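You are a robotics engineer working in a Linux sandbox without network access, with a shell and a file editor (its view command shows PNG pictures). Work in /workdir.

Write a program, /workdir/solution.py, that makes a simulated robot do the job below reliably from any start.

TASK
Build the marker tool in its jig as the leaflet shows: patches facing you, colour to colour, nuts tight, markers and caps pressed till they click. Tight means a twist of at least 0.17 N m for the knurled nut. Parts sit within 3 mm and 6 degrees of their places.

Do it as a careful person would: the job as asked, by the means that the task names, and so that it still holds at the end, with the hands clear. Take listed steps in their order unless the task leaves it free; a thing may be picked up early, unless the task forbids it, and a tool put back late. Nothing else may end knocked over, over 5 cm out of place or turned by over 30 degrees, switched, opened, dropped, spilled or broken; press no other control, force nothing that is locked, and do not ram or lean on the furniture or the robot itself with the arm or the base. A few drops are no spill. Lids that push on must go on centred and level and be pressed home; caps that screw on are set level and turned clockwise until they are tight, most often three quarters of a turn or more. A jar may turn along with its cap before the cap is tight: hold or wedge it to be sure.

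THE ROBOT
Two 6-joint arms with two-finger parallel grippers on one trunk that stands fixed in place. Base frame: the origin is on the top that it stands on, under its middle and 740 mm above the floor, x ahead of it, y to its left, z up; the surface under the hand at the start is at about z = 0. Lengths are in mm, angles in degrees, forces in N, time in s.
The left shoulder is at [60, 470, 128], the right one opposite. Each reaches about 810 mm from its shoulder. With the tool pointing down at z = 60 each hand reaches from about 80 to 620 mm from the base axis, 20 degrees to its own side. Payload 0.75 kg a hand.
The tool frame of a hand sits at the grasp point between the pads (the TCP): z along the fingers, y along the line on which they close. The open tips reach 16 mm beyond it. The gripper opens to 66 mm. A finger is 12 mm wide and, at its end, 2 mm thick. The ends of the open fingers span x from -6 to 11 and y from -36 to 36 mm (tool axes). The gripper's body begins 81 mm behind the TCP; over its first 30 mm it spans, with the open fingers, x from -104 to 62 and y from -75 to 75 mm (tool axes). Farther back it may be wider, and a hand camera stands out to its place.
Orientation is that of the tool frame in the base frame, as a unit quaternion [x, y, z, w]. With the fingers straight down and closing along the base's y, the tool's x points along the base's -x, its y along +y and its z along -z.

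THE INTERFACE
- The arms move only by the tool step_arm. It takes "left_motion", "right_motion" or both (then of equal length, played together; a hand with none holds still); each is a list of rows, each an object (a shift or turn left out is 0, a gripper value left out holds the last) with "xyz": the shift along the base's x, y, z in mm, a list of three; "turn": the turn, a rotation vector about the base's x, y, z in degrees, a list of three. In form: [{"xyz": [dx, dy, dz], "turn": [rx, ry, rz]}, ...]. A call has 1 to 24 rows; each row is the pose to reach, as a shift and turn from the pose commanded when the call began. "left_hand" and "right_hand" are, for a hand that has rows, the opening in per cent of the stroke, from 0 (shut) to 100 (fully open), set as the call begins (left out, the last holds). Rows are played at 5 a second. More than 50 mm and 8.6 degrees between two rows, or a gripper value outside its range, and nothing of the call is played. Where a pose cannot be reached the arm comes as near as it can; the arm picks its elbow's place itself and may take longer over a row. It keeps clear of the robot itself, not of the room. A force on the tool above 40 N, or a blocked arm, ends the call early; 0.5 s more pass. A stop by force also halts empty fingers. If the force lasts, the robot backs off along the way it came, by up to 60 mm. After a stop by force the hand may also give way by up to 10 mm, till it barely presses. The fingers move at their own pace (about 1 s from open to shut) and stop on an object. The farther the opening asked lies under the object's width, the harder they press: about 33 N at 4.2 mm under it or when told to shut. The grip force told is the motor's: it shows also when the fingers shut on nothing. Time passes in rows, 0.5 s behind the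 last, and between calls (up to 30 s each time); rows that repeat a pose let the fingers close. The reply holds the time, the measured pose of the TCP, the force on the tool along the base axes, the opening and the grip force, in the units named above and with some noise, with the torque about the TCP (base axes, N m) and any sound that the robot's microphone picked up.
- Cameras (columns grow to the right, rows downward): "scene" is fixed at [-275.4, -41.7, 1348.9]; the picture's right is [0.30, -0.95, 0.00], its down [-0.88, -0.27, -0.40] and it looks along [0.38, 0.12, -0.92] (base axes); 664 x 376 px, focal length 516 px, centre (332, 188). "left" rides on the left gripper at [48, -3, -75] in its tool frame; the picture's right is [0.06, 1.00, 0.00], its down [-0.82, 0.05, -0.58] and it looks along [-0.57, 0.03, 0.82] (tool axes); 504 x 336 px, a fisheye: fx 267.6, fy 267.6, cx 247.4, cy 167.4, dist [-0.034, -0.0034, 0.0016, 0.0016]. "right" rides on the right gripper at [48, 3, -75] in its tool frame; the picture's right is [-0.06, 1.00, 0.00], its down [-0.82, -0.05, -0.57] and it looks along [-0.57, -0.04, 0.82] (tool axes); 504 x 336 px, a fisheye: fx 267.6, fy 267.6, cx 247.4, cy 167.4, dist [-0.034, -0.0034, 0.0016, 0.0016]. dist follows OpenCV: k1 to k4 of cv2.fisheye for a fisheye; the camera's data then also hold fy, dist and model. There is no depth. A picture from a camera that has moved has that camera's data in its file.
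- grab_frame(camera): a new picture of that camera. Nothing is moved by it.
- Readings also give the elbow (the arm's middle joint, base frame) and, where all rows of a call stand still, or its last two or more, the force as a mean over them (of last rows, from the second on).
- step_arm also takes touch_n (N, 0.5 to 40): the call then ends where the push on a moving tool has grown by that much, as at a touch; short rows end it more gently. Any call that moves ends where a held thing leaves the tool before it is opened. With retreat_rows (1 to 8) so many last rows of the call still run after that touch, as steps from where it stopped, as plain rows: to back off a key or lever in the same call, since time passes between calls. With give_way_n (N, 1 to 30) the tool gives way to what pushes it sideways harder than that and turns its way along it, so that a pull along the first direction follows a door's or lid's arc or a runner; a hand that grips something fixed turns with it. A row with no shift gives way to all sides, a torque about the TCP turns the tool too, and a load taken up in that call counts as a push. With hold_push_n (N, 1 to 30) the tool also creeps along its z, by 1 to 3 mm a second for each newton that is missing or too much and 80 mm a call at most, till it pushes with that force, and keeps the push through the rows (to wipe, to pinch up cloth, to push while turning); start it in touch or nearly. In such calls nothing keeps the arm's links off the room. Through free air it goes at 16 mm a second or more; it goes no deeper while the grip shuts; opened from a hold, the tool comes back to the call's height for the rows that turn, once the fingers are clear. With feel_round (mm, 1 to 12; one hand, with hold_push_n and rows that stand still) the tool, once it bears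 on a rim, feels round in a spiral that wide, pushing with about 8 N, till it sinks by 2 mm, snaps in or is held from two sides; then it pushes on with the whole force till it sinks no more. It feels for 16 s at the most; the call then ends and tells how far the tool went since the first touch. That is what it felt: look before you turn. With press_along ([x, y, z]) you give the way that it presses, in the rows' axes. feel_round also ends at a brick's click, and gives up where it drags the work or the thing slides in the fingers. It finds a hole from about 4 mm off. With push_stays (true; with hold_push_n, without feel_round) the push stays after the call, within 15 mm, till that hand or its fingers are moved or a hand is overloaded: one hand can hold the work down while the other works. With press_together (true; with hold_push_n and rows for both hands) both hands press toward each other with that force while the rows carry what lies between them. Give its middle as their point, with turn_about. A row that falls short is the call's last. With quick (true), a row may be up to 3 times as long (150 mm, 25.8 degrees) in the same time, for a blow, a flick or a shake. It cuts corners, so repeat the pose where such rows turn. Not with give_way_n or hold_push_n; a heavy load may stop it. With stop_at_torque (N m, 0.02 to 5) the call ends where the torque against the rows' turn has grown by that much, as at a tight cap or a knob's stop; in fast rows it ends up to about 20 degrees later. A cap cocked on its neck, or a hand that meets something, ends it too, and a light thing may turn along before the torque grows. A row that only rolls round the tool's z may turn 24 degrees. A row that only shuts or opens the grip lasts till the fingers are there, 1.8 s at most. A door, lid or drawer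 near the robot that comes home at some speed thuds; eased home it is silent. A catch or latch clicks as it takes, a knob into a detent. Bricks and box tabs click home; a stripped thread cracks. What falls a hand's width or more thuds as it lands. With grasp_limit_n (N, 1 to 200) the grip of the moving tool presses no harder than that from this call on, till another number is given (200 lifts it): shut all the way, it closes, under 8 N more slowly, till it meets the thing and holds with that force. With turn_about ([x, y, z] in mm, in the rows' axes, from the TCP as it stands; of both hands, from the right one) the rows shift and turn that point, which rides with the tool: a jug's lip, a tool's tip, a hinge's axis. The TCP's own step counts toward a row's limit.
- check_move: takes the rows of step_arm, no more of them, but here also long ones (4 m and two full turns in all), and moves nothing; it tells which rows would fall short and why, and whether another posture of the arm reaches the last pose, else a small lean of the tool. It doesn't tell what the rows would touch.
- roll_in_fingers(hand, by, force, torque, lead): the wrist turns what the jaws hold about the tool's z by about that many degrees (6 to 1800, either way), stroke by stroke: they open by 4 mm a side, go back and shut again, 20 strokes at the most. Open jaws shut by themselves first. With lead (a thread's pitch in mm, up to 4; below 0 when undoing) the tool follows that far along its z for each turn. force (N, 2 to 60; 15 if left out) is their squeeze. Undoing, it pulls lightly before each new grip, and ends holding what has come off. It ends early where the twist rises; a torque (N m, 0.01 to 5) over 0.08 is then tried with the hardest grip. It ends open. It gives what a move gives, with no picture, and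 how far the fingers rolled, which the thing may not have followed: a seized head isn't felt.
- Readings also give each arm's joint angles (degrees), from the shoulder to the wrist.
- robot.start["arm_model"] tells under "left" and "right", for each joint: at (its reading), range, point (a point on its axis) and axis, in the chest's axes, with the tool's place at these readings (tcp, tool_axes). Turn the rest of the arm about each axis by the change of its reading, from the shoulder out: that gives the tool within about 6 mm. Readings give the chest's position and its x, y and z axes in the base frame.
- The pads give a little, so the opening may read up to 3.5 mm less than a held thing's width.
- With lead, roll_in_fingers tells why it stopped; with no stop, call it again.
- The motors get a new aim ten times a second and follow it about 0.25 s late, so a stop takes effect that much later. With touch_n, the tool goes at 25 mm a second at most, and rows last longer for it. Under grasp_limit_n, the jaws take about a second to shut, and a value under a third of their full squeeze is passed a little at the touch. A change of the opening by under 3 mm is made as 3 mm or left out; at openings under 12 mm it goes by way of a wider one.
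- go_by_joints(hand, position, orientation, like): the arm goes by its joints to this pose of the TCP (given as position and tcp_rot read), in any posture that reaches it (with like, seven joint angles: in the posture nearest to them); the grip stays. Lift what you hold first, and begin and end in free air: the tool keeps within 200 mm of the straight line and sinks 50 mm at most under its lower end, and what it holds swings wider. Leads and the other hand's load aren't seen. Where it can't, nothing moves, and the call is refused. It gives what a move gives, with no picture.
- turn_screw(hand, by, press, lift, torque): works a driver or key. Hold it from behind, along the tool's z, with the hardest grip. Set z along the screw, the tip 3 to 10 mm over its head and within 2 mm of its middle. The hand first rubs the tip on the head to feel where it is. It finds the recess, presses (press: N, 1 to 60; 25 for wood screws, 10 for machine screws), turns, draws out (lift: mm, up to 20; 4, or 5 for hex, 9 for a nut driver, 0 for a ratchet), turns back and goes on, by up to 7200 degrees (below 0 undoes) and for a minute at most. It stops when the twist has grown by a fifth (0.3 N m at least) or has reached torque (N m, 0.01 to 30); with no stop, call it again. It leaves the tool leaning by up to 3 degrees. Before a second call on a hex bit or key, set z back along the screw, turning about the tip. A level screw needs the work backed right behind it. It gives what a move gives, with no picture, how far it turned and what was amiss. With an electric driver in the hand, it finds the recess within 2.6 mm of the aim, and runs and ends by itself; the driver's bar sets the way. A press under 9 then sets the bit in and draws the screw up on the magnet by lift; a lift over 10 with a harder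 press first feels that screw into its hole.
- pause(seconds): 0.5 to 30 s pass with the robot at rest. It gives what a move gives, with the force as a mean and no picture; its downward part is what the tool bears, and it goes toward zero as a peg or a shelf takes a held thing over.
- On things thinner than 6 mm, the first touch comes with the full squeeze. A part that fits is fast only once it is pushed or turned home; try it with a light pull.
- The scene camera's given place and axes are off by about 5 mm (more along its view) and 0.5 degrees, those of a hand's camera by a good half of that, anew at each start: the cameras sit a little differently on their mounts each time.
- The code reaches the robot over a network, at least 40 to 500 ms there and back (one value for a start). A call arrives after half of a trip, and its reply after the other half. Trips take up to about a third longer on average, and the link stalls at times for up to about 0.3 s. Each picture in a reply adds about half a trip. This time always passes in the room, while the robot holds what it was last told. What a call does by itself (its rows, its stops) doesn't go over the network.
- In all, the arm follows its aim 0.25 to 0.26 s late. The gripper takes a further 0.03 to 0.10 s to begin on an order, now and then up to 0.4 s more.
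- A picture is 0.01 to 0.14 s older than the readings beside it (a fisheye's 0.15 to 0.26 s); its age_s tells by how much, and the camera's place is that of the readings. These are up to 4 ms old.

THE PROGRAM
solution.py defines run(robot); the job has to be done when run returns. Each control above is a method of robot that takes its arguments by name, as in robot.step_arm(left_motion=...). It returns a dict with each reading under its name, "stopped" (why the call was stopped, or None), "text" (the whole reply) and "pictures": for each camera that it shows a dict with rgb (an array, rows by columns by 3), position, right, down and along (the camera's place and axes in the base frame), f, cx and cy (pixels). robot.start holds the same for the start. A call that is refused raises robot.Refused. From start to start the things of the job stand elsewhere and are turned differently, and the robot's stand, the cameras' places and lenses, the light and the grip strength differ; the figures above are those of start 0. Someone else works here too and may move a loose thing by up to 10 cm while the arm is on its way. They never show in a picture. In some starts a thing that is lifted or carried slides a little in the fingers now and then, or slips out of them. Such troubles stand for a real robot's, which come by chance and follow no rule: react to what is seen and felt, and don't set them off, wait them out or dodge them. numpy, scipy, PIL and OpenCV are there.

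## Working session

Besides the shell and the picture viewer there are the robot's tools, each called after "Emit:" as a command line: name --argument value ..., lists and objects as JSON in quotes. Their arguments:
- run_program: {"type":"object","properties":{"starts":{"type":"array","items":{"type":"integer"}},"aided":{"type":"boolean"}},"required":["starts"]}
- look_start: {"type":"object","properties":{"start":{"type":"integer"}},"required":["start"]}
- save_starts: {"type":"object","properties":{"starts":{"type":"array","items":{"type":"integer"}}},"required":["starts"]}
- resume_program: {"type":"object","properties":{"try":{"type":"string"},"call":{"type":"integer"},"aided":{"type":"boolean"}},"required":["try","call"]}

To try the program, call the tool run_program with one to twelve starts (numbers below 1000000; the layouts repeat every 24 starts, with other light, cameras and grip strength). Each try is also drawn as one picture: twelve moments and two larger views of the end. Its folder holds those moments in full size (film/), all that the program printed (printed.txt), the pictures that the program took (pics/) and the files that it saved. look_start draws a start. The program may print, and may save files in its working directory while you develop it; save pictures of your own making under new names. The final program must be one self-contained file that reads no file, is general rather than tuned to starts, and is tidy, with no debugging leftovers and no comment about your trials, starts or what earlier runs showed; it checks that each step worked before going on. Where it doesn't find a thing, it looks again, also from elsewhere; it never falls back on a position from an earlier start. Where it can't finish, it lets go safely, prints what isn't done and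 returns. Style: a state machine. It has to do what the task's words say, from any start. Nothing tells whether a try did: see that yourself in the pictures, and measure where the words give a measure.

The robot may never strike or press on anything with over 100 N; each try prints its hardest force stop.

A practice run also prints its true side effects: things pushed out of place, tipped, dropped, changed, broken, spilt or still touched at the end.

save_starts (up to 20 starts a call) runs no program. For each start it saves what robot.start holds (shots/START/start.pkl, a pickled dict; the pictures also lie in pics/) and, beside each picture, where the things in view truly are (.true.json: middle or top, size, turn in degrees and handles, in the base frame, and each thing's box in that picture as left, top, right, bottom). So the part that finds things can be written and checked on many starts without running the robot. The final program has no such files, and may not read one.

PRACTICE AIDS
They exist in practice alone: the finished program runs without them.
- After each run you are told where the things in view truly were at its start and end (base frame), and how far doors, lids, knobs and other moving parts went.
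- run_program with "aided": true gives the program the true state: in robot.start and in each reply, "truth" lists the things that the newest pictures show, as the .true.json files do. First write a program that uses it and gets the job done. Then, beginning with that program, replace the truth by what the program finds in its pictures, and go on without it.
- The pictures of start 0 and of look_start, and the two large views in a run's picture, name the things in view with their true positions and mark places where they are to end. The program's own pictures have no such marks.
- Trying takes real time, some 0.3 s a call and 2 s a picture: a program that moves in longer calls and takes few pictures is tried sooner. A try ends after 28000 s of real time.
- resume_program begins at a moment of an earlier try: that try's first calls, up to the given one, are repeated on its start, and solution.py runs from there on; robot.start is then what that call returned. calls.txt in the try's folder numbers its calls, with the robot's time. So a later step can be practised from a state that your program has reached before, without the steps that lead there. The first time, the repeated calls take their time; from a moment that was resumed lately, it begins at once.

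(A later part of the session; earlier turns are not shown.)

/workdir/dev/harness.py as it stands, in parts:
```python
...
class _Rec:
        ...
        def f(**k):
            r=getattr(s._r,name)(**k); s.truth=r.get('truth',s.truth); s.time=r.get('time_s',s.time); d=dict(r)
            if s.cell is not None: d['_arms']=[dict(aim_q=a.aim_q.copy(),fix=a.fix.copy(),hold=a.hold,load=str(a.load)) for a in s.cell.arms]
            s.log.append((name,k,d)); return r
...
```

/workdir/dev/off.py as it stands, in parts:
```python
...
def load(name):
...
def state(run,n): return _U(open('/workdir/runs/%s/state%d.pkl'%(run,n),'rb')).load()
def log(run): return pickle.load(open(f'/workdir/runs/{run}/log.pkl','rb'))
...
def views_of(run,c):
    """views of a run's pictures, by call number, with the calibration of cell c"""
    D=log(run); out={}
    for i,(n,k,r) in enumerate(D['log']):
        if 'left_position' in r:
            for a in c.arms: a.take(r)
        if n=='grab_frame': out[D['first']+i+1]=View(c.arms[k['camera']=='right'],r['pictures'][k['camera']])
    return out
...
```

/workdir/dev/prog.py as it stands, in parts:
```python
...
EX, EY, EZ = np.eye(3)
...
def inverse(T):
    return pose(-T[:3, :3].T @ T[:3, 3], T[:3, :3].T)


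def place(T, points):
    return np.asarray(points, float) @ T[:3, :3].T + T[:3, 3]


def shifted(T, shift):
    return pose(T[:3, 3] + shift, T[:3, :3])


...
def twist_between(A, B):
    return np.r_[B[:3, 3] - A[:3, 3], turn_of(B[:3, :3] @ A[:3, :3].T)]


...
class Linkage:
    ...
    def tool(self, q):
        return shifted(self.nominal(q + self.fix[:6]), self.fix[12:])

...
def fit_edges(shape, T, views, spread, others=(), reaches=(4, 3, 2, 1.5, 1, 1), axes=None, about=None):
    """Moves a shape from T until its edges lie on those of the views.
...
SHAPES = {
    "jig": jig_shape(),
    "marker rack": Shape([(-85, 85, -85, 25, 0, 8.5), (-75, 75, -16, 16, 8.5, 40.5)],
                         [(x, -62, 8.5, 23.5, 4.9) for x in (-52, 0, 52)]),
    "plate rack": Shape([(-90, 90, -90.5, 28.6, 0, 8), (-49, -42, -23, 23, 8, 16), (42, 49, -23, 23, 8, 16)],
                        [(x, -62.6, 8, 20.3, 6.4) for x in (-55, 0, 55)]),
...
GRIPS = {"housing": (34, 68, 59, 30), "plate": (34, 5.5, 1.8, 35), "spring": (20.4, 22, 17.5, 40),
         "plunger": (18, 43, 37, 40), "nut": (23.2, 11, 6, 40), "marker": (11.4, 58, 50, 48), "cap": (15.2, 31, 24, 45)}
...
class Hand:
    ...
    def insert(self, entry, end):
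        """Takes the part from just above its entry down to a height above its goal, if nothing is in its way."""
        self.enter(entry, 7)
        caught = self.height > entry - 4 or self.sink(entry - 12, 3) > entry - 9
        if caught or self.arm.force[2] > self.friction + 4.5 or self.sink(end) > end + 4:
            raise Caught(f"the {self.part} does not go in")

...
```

```bash
cd /workdir; cat > /tmp/c.py <<'E'
import sys; sys.path.insert(0,'/workdir/dev')
from off import *
import re
out=[]
for run in ('049_start132','054_start125','054_start137','059_start164','059_start167','060_start148','061_start206','061_start208'):
    D=log(run); G=D['log']; states=sorted(int(re.findall(r'state(\d+)',f)[0]) for f in glob.glob(f'/workdir/runs/{run}/state*.pkl'))
    try: c=state(run,states[-1]).cell
    except Exception as e: print(run,e); continue
    V=views_of(run,c); prev=None
    for n in sorted(V):
        k=V[n].arm.side=='right'; a=G[n-1][2].get('_arms')
        if not a: continue
        name=a[k]['load']
        if name=='None': prev=None; continue
        if prev is None: taken=a[k]['hold']; cnt=0
        prev=name; cnt+=1
        if 'spring' not in name:
            v=V[n]; v.cache={}; out.append(dict(run=run,n=n,name=name,view=v,taken=taken,cnt=cnt,used=G[n][2]['_arms'][k]['hold']))
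    for a in c.arms: a.cell=None
pickle.dump(out,open('/workdir/dev/holds.pkl','wb')); print(len(out))
E
python3 /tmp/c.py; cat > /tmp/a.py <<'E'
import sys; sys.path.insert(0,'/workdir/dev')
from off import *
H=pickle.load(open('/workdir/dev/holds.pkl','rb'))
for h in H:
    if h['cnt']>3: continue
    kind=h['name'].split()[-1]; v=h['view']; hold=h['taken']; point=GRIPS[kind][1]*EZ; shape=SHAPES[kind]
    def fit(slid, spread, reaches):
        T = shifted(v.tool @ hold, -slid * EZ)
        return fit_edges(shape, T, [v], spread, (), reaches, v.tool[:3, :3], point)
    f0=fit(0, (0.4, 0.4, 0.5, 1, 0.6, 1), (4, 3, 2, 1.5, 1, 1))
    f1=max([fit(s, (1.5, 0.4, 1.5, 1, 0.6, 1), (8, 5, 3, 2, 1.5, 1, 1)) for s in (0,4,9)],key=lambda f:f[1])
    f2=max([fit(s, (1.5, 0.4, 1.5, 1, 4, 1), (8, 5, 3, 2, 1.5, 1, 1)) for s in (0,4,9)],key=lambda f:f[1])
    if max(f1[1],f2[1])>f0[1]+0.05:
        d=lambda f:'%s %.2f'%(np.r_[(place(inverse(v.tool)@f[0],point)-place(hold,point))[[0,2]],twist_between(hold,inverse(v.tool)@f[0])[4]].round(1),f[1])
        print(h['run'][9:],h['n'],h['name'],h['cnt'],'|',d(f0),'|',d(f1),'|',d(f2))
E
python3 /tmp/a.py
```

```text
391
132 331 teal plunger 3 | [-0.4  0.5  0. ] 0.52 | [-1.5  2.9  0.6] 0.58 | [-1.6  3.1  0.7] 0.58
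132 426 nut 1 | [ 0.4 -0.2  0.2] 0.59 | [ 0.7 -0.8  0.6] 0.61 | [ 1.3 -1.6  2.8] 0.66
132 455 nut 3 | [-0.4 -0.8  0.7] 0.65 | [ 0.3 -2.9  0.3] 0.72 | [ 0.3 -3.   0.6] 0.72
132 971 teal cap 2 | [-0.6  0.3 -0.6] 0.63 | [-0.8  0.7 -1. ] 0.70 | [-0.8  0.8 -1.6] 0.71
132 991 teal cap 1 | [-1.   0.5 -0. ] 0.71 | [-1.1  0.7  0.3] 0.72 | [-1.3  1.1  5.3] 0.77
132 1051 purple cap 1 | [-0.3  0.6 -0.6] 0.52 | [-1.3  0.1 -0.2] 0.69 | [ 0.3 -1.3 -7.2] 0.72
132 1054 purple cap 2 | [ 0.5  0.4 -0.1] 0.61 | [-1.6  3.4 -0.2] 0.70 | [-1.4  3.1 -0.9] 0.70
132 1056 purple cap 3 | [ 0.4  0.5 -0.2] 0.59 | [-1.4  3.1 -0.2] 0.69 | [-1.2  2.7 -1.3] 0.69
132 1085 orange cap 2 | [ 0.3 -1.3 -0. ] 0.72 | [ 1.  -2.7 -0. ] 0.79 | [ 1.  -2.7 -0. ] 0.79
125 293 nut 2 | [ 0.5 -0.2  0.3] 0.51 | [ 1.  -0.8  1.3] 0.59 | [ 1.4 -1.1  3.7] 0.66
125 295 nut 3 | [ 0.6 -0.3  0.3] 0.57 | [ 1.2 -1.3  1.2] 0.66 | [ 1.3 -1.2  3.2] 0.75
125 619 teal cap 2 | [-0.  -1.1  0.3] 0.78 | [ 0.4 -1.9  0.7] 0.82 | [ 0.5 -2.2  0.9] 0.83
125 621 teal cap 3 | [ 0.  -1.1  0.2] 0.78 | [ 0.4 -2.   0.7] 0.83 | [ 0.5 -2.3  0.9] 0.83
125 765 orange cap 1 | [-0.   0.1  2.4] 0.43 | [-0.2  2.5 -0.5] 0.50 | [ 0.6 -0.4  7.4] 0.64
125 769 orange cap 2 | [-0.1  1.1  2.2] 0.42 | [ 0.3  1.8 -0.4] 0.46 | [ 0.8 -0.7  7.8] 0.59
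137 555 teal marker 2 | [ 1.1 -0.3  0.5] 0.49 | [ 1.7 -0.8  0.1] 0.59 | [ 1.7 -0.8  0.2] 0.59
137 557 teal marker 3 | [ 0.9 -0.1  0.8] 0.42 | [ 1.7 -0.9  0.2] 0.61 | [ 1.7 -0.8  0.3] 0.60
137 825 orange cap 2 | [-0.4 -0.1 -0.4] 0.62 | [-0.5 -0.  -0.3] 0.62 | [ 0.1 -1.  -2.7] 0.68
137 827 orange cap 3 | [-0.4 -0.1 -0.4] 0.60 | [-0.5  0.  -0.3] 0.60 | [ 0.1 -1.  -2.7] 0.67
164 353 nut 2 | [-0.4 -0.2  1.2] 0.64 | [-0.7  0.4  0.9] 0.63 | [-0.3 -0.2  2.7] 0.70
164 355 nut 3 | [-0.4 -0.7  0.8] 0.61 | [ 0.6 -3.3  0.5] 0.68 | [ 0.7 -3.4  1.1] 0.68
164 462 nut 1 | [ 0.3 -1.2 -0.3] 0.68 | [ 0.9 -2.5  0.5] 0.76 | [ 1.1 -2.7  1.6] 0.77
167 64 housing 2 | [0.8 0.5 1.7] 0.30 | [ 0.6  7.  -0.1] 0.77 | [ 0.6  7.  -0.1] 0.77
167 66 housing 3 | [ 1.3 -0.8  2.7] 0.29 | [ 0.6  7.  -0.1] 0.76 | [ 0.6  7.1 -0.1] 0.76
167 210 purple plunger 3 | [0.4 1.1 0.3] 0.60 | [-0.1  2.3  0.8] 0.67 | [-0.1  2.4  1. ] 0.67
148 82 housing 2 | [ 0.6  3.7 -1.6] 0.41 | [0.8 5.2 0.1] 0.76 | [0.8 5.2 0.1] 0.76
148 84 housing 3 | [ 0.7  4.  -1.2] 0.50 | [0.9 5.  0.2] 0.79 | [0.9 5.  0.2] 0.79
148 811 purple marker 1 | [-0.  -0.2 -0.3] 0.37 | [-4.  -3.7 -0. ] 0.74 | [-4.  -3.6 -0. ] 0.74
148 815 purple marker 2 | [-0.  -0.6 -0.4] 0.44 | [-0.8 -3.5  0.2] 0.54 | [-2.8 -4.4  1.4] 0.74
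148 817 purple marker 3 | [ 0.2 -0.1  0.3] 0.39 | [ 0.  -2.7  0.5] 0.43 | [-1.7 -5.4  3.1] 0.65
148 899 teal cap 1 | [ 0.1 -1.7  0.5] 0.69 | [ 0.2 -2.   0.4] 0.71 | [ 0.4 -2.2  6.2] 0.80
148 902 teal cap 2 | [ 0.1 -1.3  0.6] 0.53 | [ 0.5 -3.1  0.5] 0.63 | [ 0.6 -2.9  6. ] 0.69
148 905 teal cap 3 | [ 0.1 -1.   0.6] 0.55 | [ 0.7 -4.2  0.3] 0.67 | [ 0.4 -1.9  7.6] 0.71
206 316 nut 3 | [0.1 0.4 1.3] 0.68 | [-0.   0.7  1.3] 0.69 | [0.4 0.2 3.3] 0.74
206 629 purple cap 1 | [ 0.8  0.  -0.5] 0.57 | [ 2.1 -2.5  0.3] 0.68 | [ 2.2 -2.6  0.4] 0.68
206 632 purple cap 2 | [ 0.9 -0.2 -0.1] 0.57 | [ 2.1 -2.5  0.6] 0.71 | [ 2.2 -2.6  0.7] 0.71
206 634 purple cap 3 | [ 0.9 -0.2 -0.2] 0.61 | [ 2.1 -2.5  0.5] 0.74 | [ 2.2 -2.6  0.6] 0.74
206 703 purple cap 1 | [ 0.4 -0.5 -0.8] 0.61 | [ 1.6 -2.9  0.2] 0.74 | [ 1.6 -3.   0.2] 0.74
206 706 purple cap 2 | [ 0.4 -0.6 -0.4] 0.58 | [ 1.6 -2.9  0.5] 0.71 | [ 1.7 -3.   0.6] 0.71
206 708 purple cap 3 | [ 0.4 -0.6 -0.4] 0.59 | [ 1.6 -3.   0.5] 0.72 | [ 1.7 -3.1  0.6] 0.73
206 822 orange cap 1 | [-1.5 -0.7 -0.1] 0.60 | [-1.5 -1.3 -0.2] 0.68 | [-3.2  2.   5.5] 0.73
206 826 orange cap 2 | [-1.3 -0.9 -0.1] 0.52 | [-1.5 -1.1 -0.3] 0.67 | [-3.2  2.1  5.3] 0.67
206 828 orange cap 3 | [-0.8 -0.8  0.5] 0.42 | [-1.5 -1.2 -0.3] 0.62 | [-3.1  1.9  5.4] 0.59
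208 58 housing 2 | [ 0.6  2.9 -0.8] 0.47 | [0.4 5.1 0. ] 0.77 | [0.4 5.1 0.1] 0.77
208 60 housing 3 | [ 0.2  2.9 -2. ] 0.42 | [0.4 5.1 0.1] 0.78 | [0.4 5.1 0.1] 0.78
208 388 nut 2 | [ 0.3 -0.3  0.7] 0.59 | [ 0.4 -0.6  0.8] 0.60 | [ 0.8 -1.1  2.7] 0.66
208 390 nut 3 | [ 0.3 -0.5  0.4] 0.56 | [ 1.4 -3.7  0.4] 0.68 | [ 1.6 -3.8  1. ] 0.68
```

```bash
cd /workdir; ls; ls src dev; wc -l src/*; ls runs | tail -8
```

```text
dev
pics
runs
shots
solution.py
src
start0
v
dev:
ba.py
ba19.pkl
brief.sh
build.py
c19.pkl
cam0.py
caps.py
captries.pkl
dims.py
dry.out
dry.py
e1.py
e2.py
e3.py
e4.py
e5.py
ed.py
final.py
fitk.py
harness.py
holds.pkl
jigs.pkl
jigs.py
kin0.py
lib0.py
mont.py
off.py
ortho.py
prog.py
simj.py
springs.pkl
t.py
t1.py
t10.py
t11.py
t12.py
t13.py
t14.py
t15.py
t16.py
t17.py
t18.py
t2.py
t20.py
t21.py
t22.py
t23.py
t24.py
t25.py
t26.py
t27.py
t28.py
t29.py
t3.py
t30.py
t31.py
t32.py
t33.py
t4.py
t40.py
t41.py
t42.py
t43.py
t44.py
t45.py
t46.py
t5.py
t6.py
t7.py
t8.py
t9.py
truth.py
v19.pkl
wd.py
why.py
x1.py
x10.py
x11.py
x12.py
x13.py
x14.py
x2.py
x3.py
x4.py
x5.py
x6.py
x7.py
x8.py
x9.py
xlib.py

src:
a_core.py
b_arm.py
c_view.py
d_shapes.py
e_fit.py
f_parts.py
g_room.py
h_find.py
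i_grasp.py
k_cell.py
l_hands.py
m_job.py
   215 src/a_core.py
   198 src/b_arm.py
   189 src/c_view.py
   134 src/d_shapes.py
   107 src/e_fit.py
    49 src/f_parts.py
   150 src/g_room.py
   468 src/h_find.py
   216 src/i_grasp.py
   178 src/k_cell.py
   272 src/l_hands.py
   292 src/m_job.py
  2468 total
058_start140
058_start143
059_start164
059_start167
060_start148
060_start188
061_start206
061_start208
```

```bash
cd /workdir; cat src/i_grasp.py
```

```text
# ----------------------------------------------------------- planning grasps

PAD_MIDDLE, FINGER_END = 2.7, 16.0
HOVER = 42.0
LEFT_SHOULDER = Linkage("left").shoulder
# For each kind: its width in the fingers, the height of the grasp and that of the fingertips
# when the tool is upright, and how far it is lifted to come free.
GRIPS = {"housing": (34, 68, 59, 30), "plate": (34, 5.5, 1.8, 35), "spring": (20.4, 22, 17.5, 40),
         "plunger": (18, 43, 37, 40), "nut": (23.2, 11, 6, 40), "marker": (11.4, 58, 50, 48), "cap": (15.2, 31, 24, 45)}
LEANS = {"housing": (0, 15, -15, 30, -30), "plate": (0, 8, -8), "nut": (0,),
         "marker": (0, 15, 25, 35, 45, 55, 65, 75)}
USUAL_LEANS = (0, 12, -12, 22, -22, 32, -32, 45, -45, 55, -55, 65, -65)


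class Grasp:
    """A thing's pose in the hand, its width there, the point between the pads, and a cost."""

    def __init__(self, R, point, pad, width, cost):
        self.hold, self.point, self.width, self.cost = inverse(pose(point - R @ pad, R)), point, width, cost


def grasps_of(thing, tilt, cramped):
    """The ways to hold a thing. One that is only ferried, to rest at a tilt, may be held at any slant or by its ends."""
    width, height, tips, _ = GRIPS[thing.kind]
    lying, awkward = is_lying(thing.T), tilt is not None and thing.kind in ROUND
    length = 2 * thing.shape.middle[2]

    def pad(slant, edge):
        deep, slant = height - tips, math.radians(abs(slant))
        if lying:
            deep = min(deep, (thing.shape.rounds[0, 4] - 1.4 - 5.5 * math.sin(slant)) / max(math.cos(slant), 0.1))
        return np.array([PAD_MIDDLE + edge, 0, FINGER_END - deep])

    places = [(height, 0, 0)]
    if awkward and thing.kind != "nut":
        places += [(z, 0, 5 + abs(z / length - 0.5) * 15) for z in length * np.array([0.08, 0.3, 0.92])] if lying else [
            (height, edge, 8) for edge in (-3.5, 3.5)]
    leans = range(-140, 141, 5 if cramped else 10) if awkward else LEANS.get(thing.kind, USUAL_LEANS)
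    best_lean = (angle_between(thing.axis, EZ) + tilt) / 2 if awkward else 0
    for (z, edge, extra), lean, look in itertools.product(places, leans, (0,) if thing.kind in ROUND else (0, 180)):
        if not lying or abs(lean) > 33:
            cost = extra + ((abs(lean) - best_lean) / 22) ** 2 + 3 * (lean < -20 and tilt is None)
            yield Grasp(tool_turn(look, lean), z * EZ, pad(90 - abs(lean), edge), width, cost)
    if awkward and lying and thing.kind in ("spring", "plunger", "cap"):
        for edge, slant, side in itertools.product((0, -3.5, 3.5), (0, 12, -12, 22, -22, 32, -32, 42, -42), (1, -1)):
            R = about(2, slant) @ np.c_[-side * EY, -side * EZ, EX]
            cost = 2 + 6 * (edge != 0) + (slant / 22) ** 2
            yield Grasp(R, thing.shape.middle, pad(slant, edge), np.ptp(thing.shape.rims[:, 2]), cost)


def spins_of(thing, T):
    """The poses that are as good as T, by the thing's symmetry."""
    if thing.kind not in ROUND:
        return [T @ flat_pose(0, 0, 0, a) for a in ((0, 180) if thing.kind == "plate" else (0,))]
    if is_lying(T):
        level = unit(np.cross(EZ, T[:3, 2]))
        return [pose(T[:3, 3], np.c_[np.cross(y, T[:3, 2]), y, T[:3, 2]]) for y in (level, -level)]
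    return [T @ flat_pose(0, 0, 0, a) for a in range(0, 360, 15)]


def sources_of(thing):
    """The equal poses at which a thing may be taken."""
    sources = spins_of(thing, thing.T)
    if thing.kind == "spring" and is_lying(thing.T):
        sources += spins_of(thing, end_for_end(thing))
    return sources


def reachable(arm, T):
    """The joint readings for a pose in the usual posture, or None."""
    return next((q for q in arm.solutions(T, 6) if q[4] > 14 and q[2] > 30), None)


def strain(q):
    return (abs(q[5]) / 150) ** 4 + (q[3] / 45) ** 2 + (max(55 - q[2], 0) / 15) ** 2 + (max(40 - q[4], 0) / 20) ** 2


def crowding(room, arm, q, width, thing):
    """A cost for how close the hand comes to other things; infinite where it would touch."""
    balls = body_balls(arm, q, width)
    fingers, floor = balls[:, 3] == 0, support(room.standing(), balls[:, :2])
    if (balls[:, 2] - floor).min() < -1:
        return math.inf
    balls[:, 2] = np.maximum(balls[:, 2], floor + 3)
    gaps = room.gaps(balls, [thing])
    finger_gap = gaps[fingers].min()
    body_gap = min(gaps[~fingers].min(), (balls[~fingers, 2] - balls[~fingers, 3]).min(), guard_gap(arm, q, width))
    if finger_gap < (-0.9 if room.cramped else 0.8) or body_gap < (0.3 if room.cramped else 3):
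        return math.inf
    return 6 / (finger_gap + 1) + 25 / (body_gap + 2)


def backed(T, distance):
    return T @ pose((0, 0, -distance))


def best_approach(room, arm, thing, poses, grasp, rise, bound=math.inf):
    """Of a thing's equal poses, the one best worked at with a grasp: (cost, pose, opening), or None."""
    best, options = None, []
    for T in poses:
        tool = T @ inverse(grasp.hold)
        qs = [reachable(arm, at) for at in (tool, backed(tool, HOVER), shifted(tool, rise * EZ))]
        if all(q is not None and np.abs(q - qs[0]).max() < 60 for q in qs):
            failures = sum(norm(twist_between(tool, other)) < 15 for other in room.shunned)
            options.append((max(strain(q) for q in qs) + 6 * failures, T, qs))
    for cost, T, qs in sorted(options, key=lambda option: option[0]):
        eye, point = arm.camera(qs[1])[:3, 3], place(T, [grasp.point])
        screens = [t for t in room.standing(thing) if t.kind in ROUND and t.distance(point)[0] > 8]
        if cost < bound and not any(t.hides(eye, point, 4)[0] for t in screens):
            for spare in (20, 12, 7):
                width, total = min(grasp.width + spare, 66), cost + 14 / spare
                for q, share in zip(qs, (1, 0.2, 0.2)):
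                    if total < bound:
                        total += share * crowding(room, arm, q, width, thing)
                if total < bound:
                    best, bound = (total, T, width), total
    return best


class Plan:
    """How an arm takes a thing (at one of its equal poses) and where it puts it."""

    def __init__(self, cost, arm, grasp, source, opening, target, release):
        self.cost, self.arm, self.grasp = cost, arm, grasp
        self.source, self.opening, self.target, self.release = source, opening, target, release


def takes_of(room, arm, thing, tilt=None):
    """The good ways to take a thing, the best first: (cost, grasp, pose, opening)."""
    takes, bound = [], math.inf
    for grasp in sorted(grasps_of(thing, tilt, room.cramped), key=lambda grasp: grasp.cost):
        take = grasp.cost < bound and best_approach(room, arm, thing, sources_of(thing), grasp, GRIPS[thing.kind][3])
        if take:
            takes.append((grasp.cost + take[0], grasp, *take[1:]))
            bound = bound if tilt is None else min(bound, takes[-1][0] + 5)
    return sorted(takes, key=lambda take: take[0])


def plan_move(room, arm, thing, takes, target, rise):
    """The best plan to bring a thing to a target from a height above it, or None."""
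    best, bound = None, math.inf
    for cost, grasp, source, opening in takes:
        put = cost + 1 < bound and best_approach(room, arm, thing, spins_of(thing, target), grasp, rise, bound - cost)
        if put:
            bound = cost + put[0]
            best = Plan(bound, arm, grasp, source, opening, *put[1:])
    return best


def plan_fit(room, arm, thing, goal, rise):
    return plan_move(room, arm, thing, takes_of(room, arm, thing), goal, rise)


def free_spots(room, thing, arm):
    """Free places on the bench where an arm may set a thing down for the left one, the best first."""
    points = Chart([], (120, 440, -80, 460), 20).points(10).reshape(-1, 3)
    gaps = np.min([t.distance(points) for t in room.standing(thing)], axis=0) - thing.shape.radius
    reach = lambda shoulder: np.linalg.norm((points - shoulder)[:, :2], axis=1)
    cost = 900 / np.clip(gaps, 1e-3, 70) + sum(np.maximum(np.abs(reach(shoulder) - 360) - 110, 0) ** 2 / 400
                                               for shoulder in (arm.shoulder, LEFT_SHOULDER))
    spots = []
    for i in np.argsort(cost):
        if cost[i] < 110 and all(norm(points[i, :2] - spot[:2]) > 35 for spot in spots):
            spots.append(points[i] * (1, 1, 0))
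    return spots[:8]


def resting_tilts(thing):
    """How a ferried thing may be set down. A fallen nut is stood up, a quarter of a turn at a time."""
    if thing.kind == "nut" and is_lying(thing.T):
        return 0, 90
    return (90,) if thing.axis[2] < 0.7 or thing.kind in ("cap", "marker") else (0,)


def resting_poses(thing, spot, tilt):
    if tilt:
        return [lying_pose(thing.shape, spot, yaw) for yaw in range(0, 360, 45)]
    return [flat_pose(*spot, yaw) for yaw in ((0,) if thing.kind in ROUND else range(0, 360, 45))]


def plan_aside(room, arm, left, thing, goal, rise, tilt):
    """A plan to set a thing down on the bench, from where the left arm can bring it on; or None."""
    takes, was = takes_of(room, arm, thing, tilt), thing.T
    for spot in free_spots(room, thing, arm) if takes else ():
        options = []
        for thing.T in resting_poses(thing, spot, tilt):
            if thing.kind == "nut" and tilt:
                onward = plan_move(room, left, thing, takes_of(room, left, thing, 0), pose(spot), 50)
            else:
                onward = plan_fit(room, left, thing, goal, rise)
            if onward is not None:
                options.append((onward.cost, thing.T))
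        thing.T = was
        for _, T in sorted(options, key=lambda option: option[0]):
            plan = plan_move(room, arm, thing, takes, T, 50)
            if plan is not None:
                return plan
    return None


def viewpoint(room, arm, point, look, far, skip, slant):
    """Joint readings from which the camera sees a point well, about along a heading; or None."""
    options = []
    for swing, lean, more in itertools.product((0, 25, -25, 55, -55), (5, -12, 22, 40), (0, 45, 100)):
        options.append((abs(swing) / 30 + abs(lean - slant) / 25 + more / 35, look + swing, lean, far + more))
    for _, toward, lean, distance in sorted(options):
        R = tool_turn(toward, lean)
        eye = point - distance * R @ arm.mount[:3, :3] @ unit([0, -0.26, 1])
        at = eye - R @ arm.true_mount()[:3, 3]
        q = reachable(arm, pose(at, R))
        if q is not None and norm(at - arm.shoulder) > 140 and room.clearance(arm, q, 66) > 10:
            if not any(t.hides(eye, point[None], 4)[0] for t in room.standing(*skip)):
                return q
    return None
```

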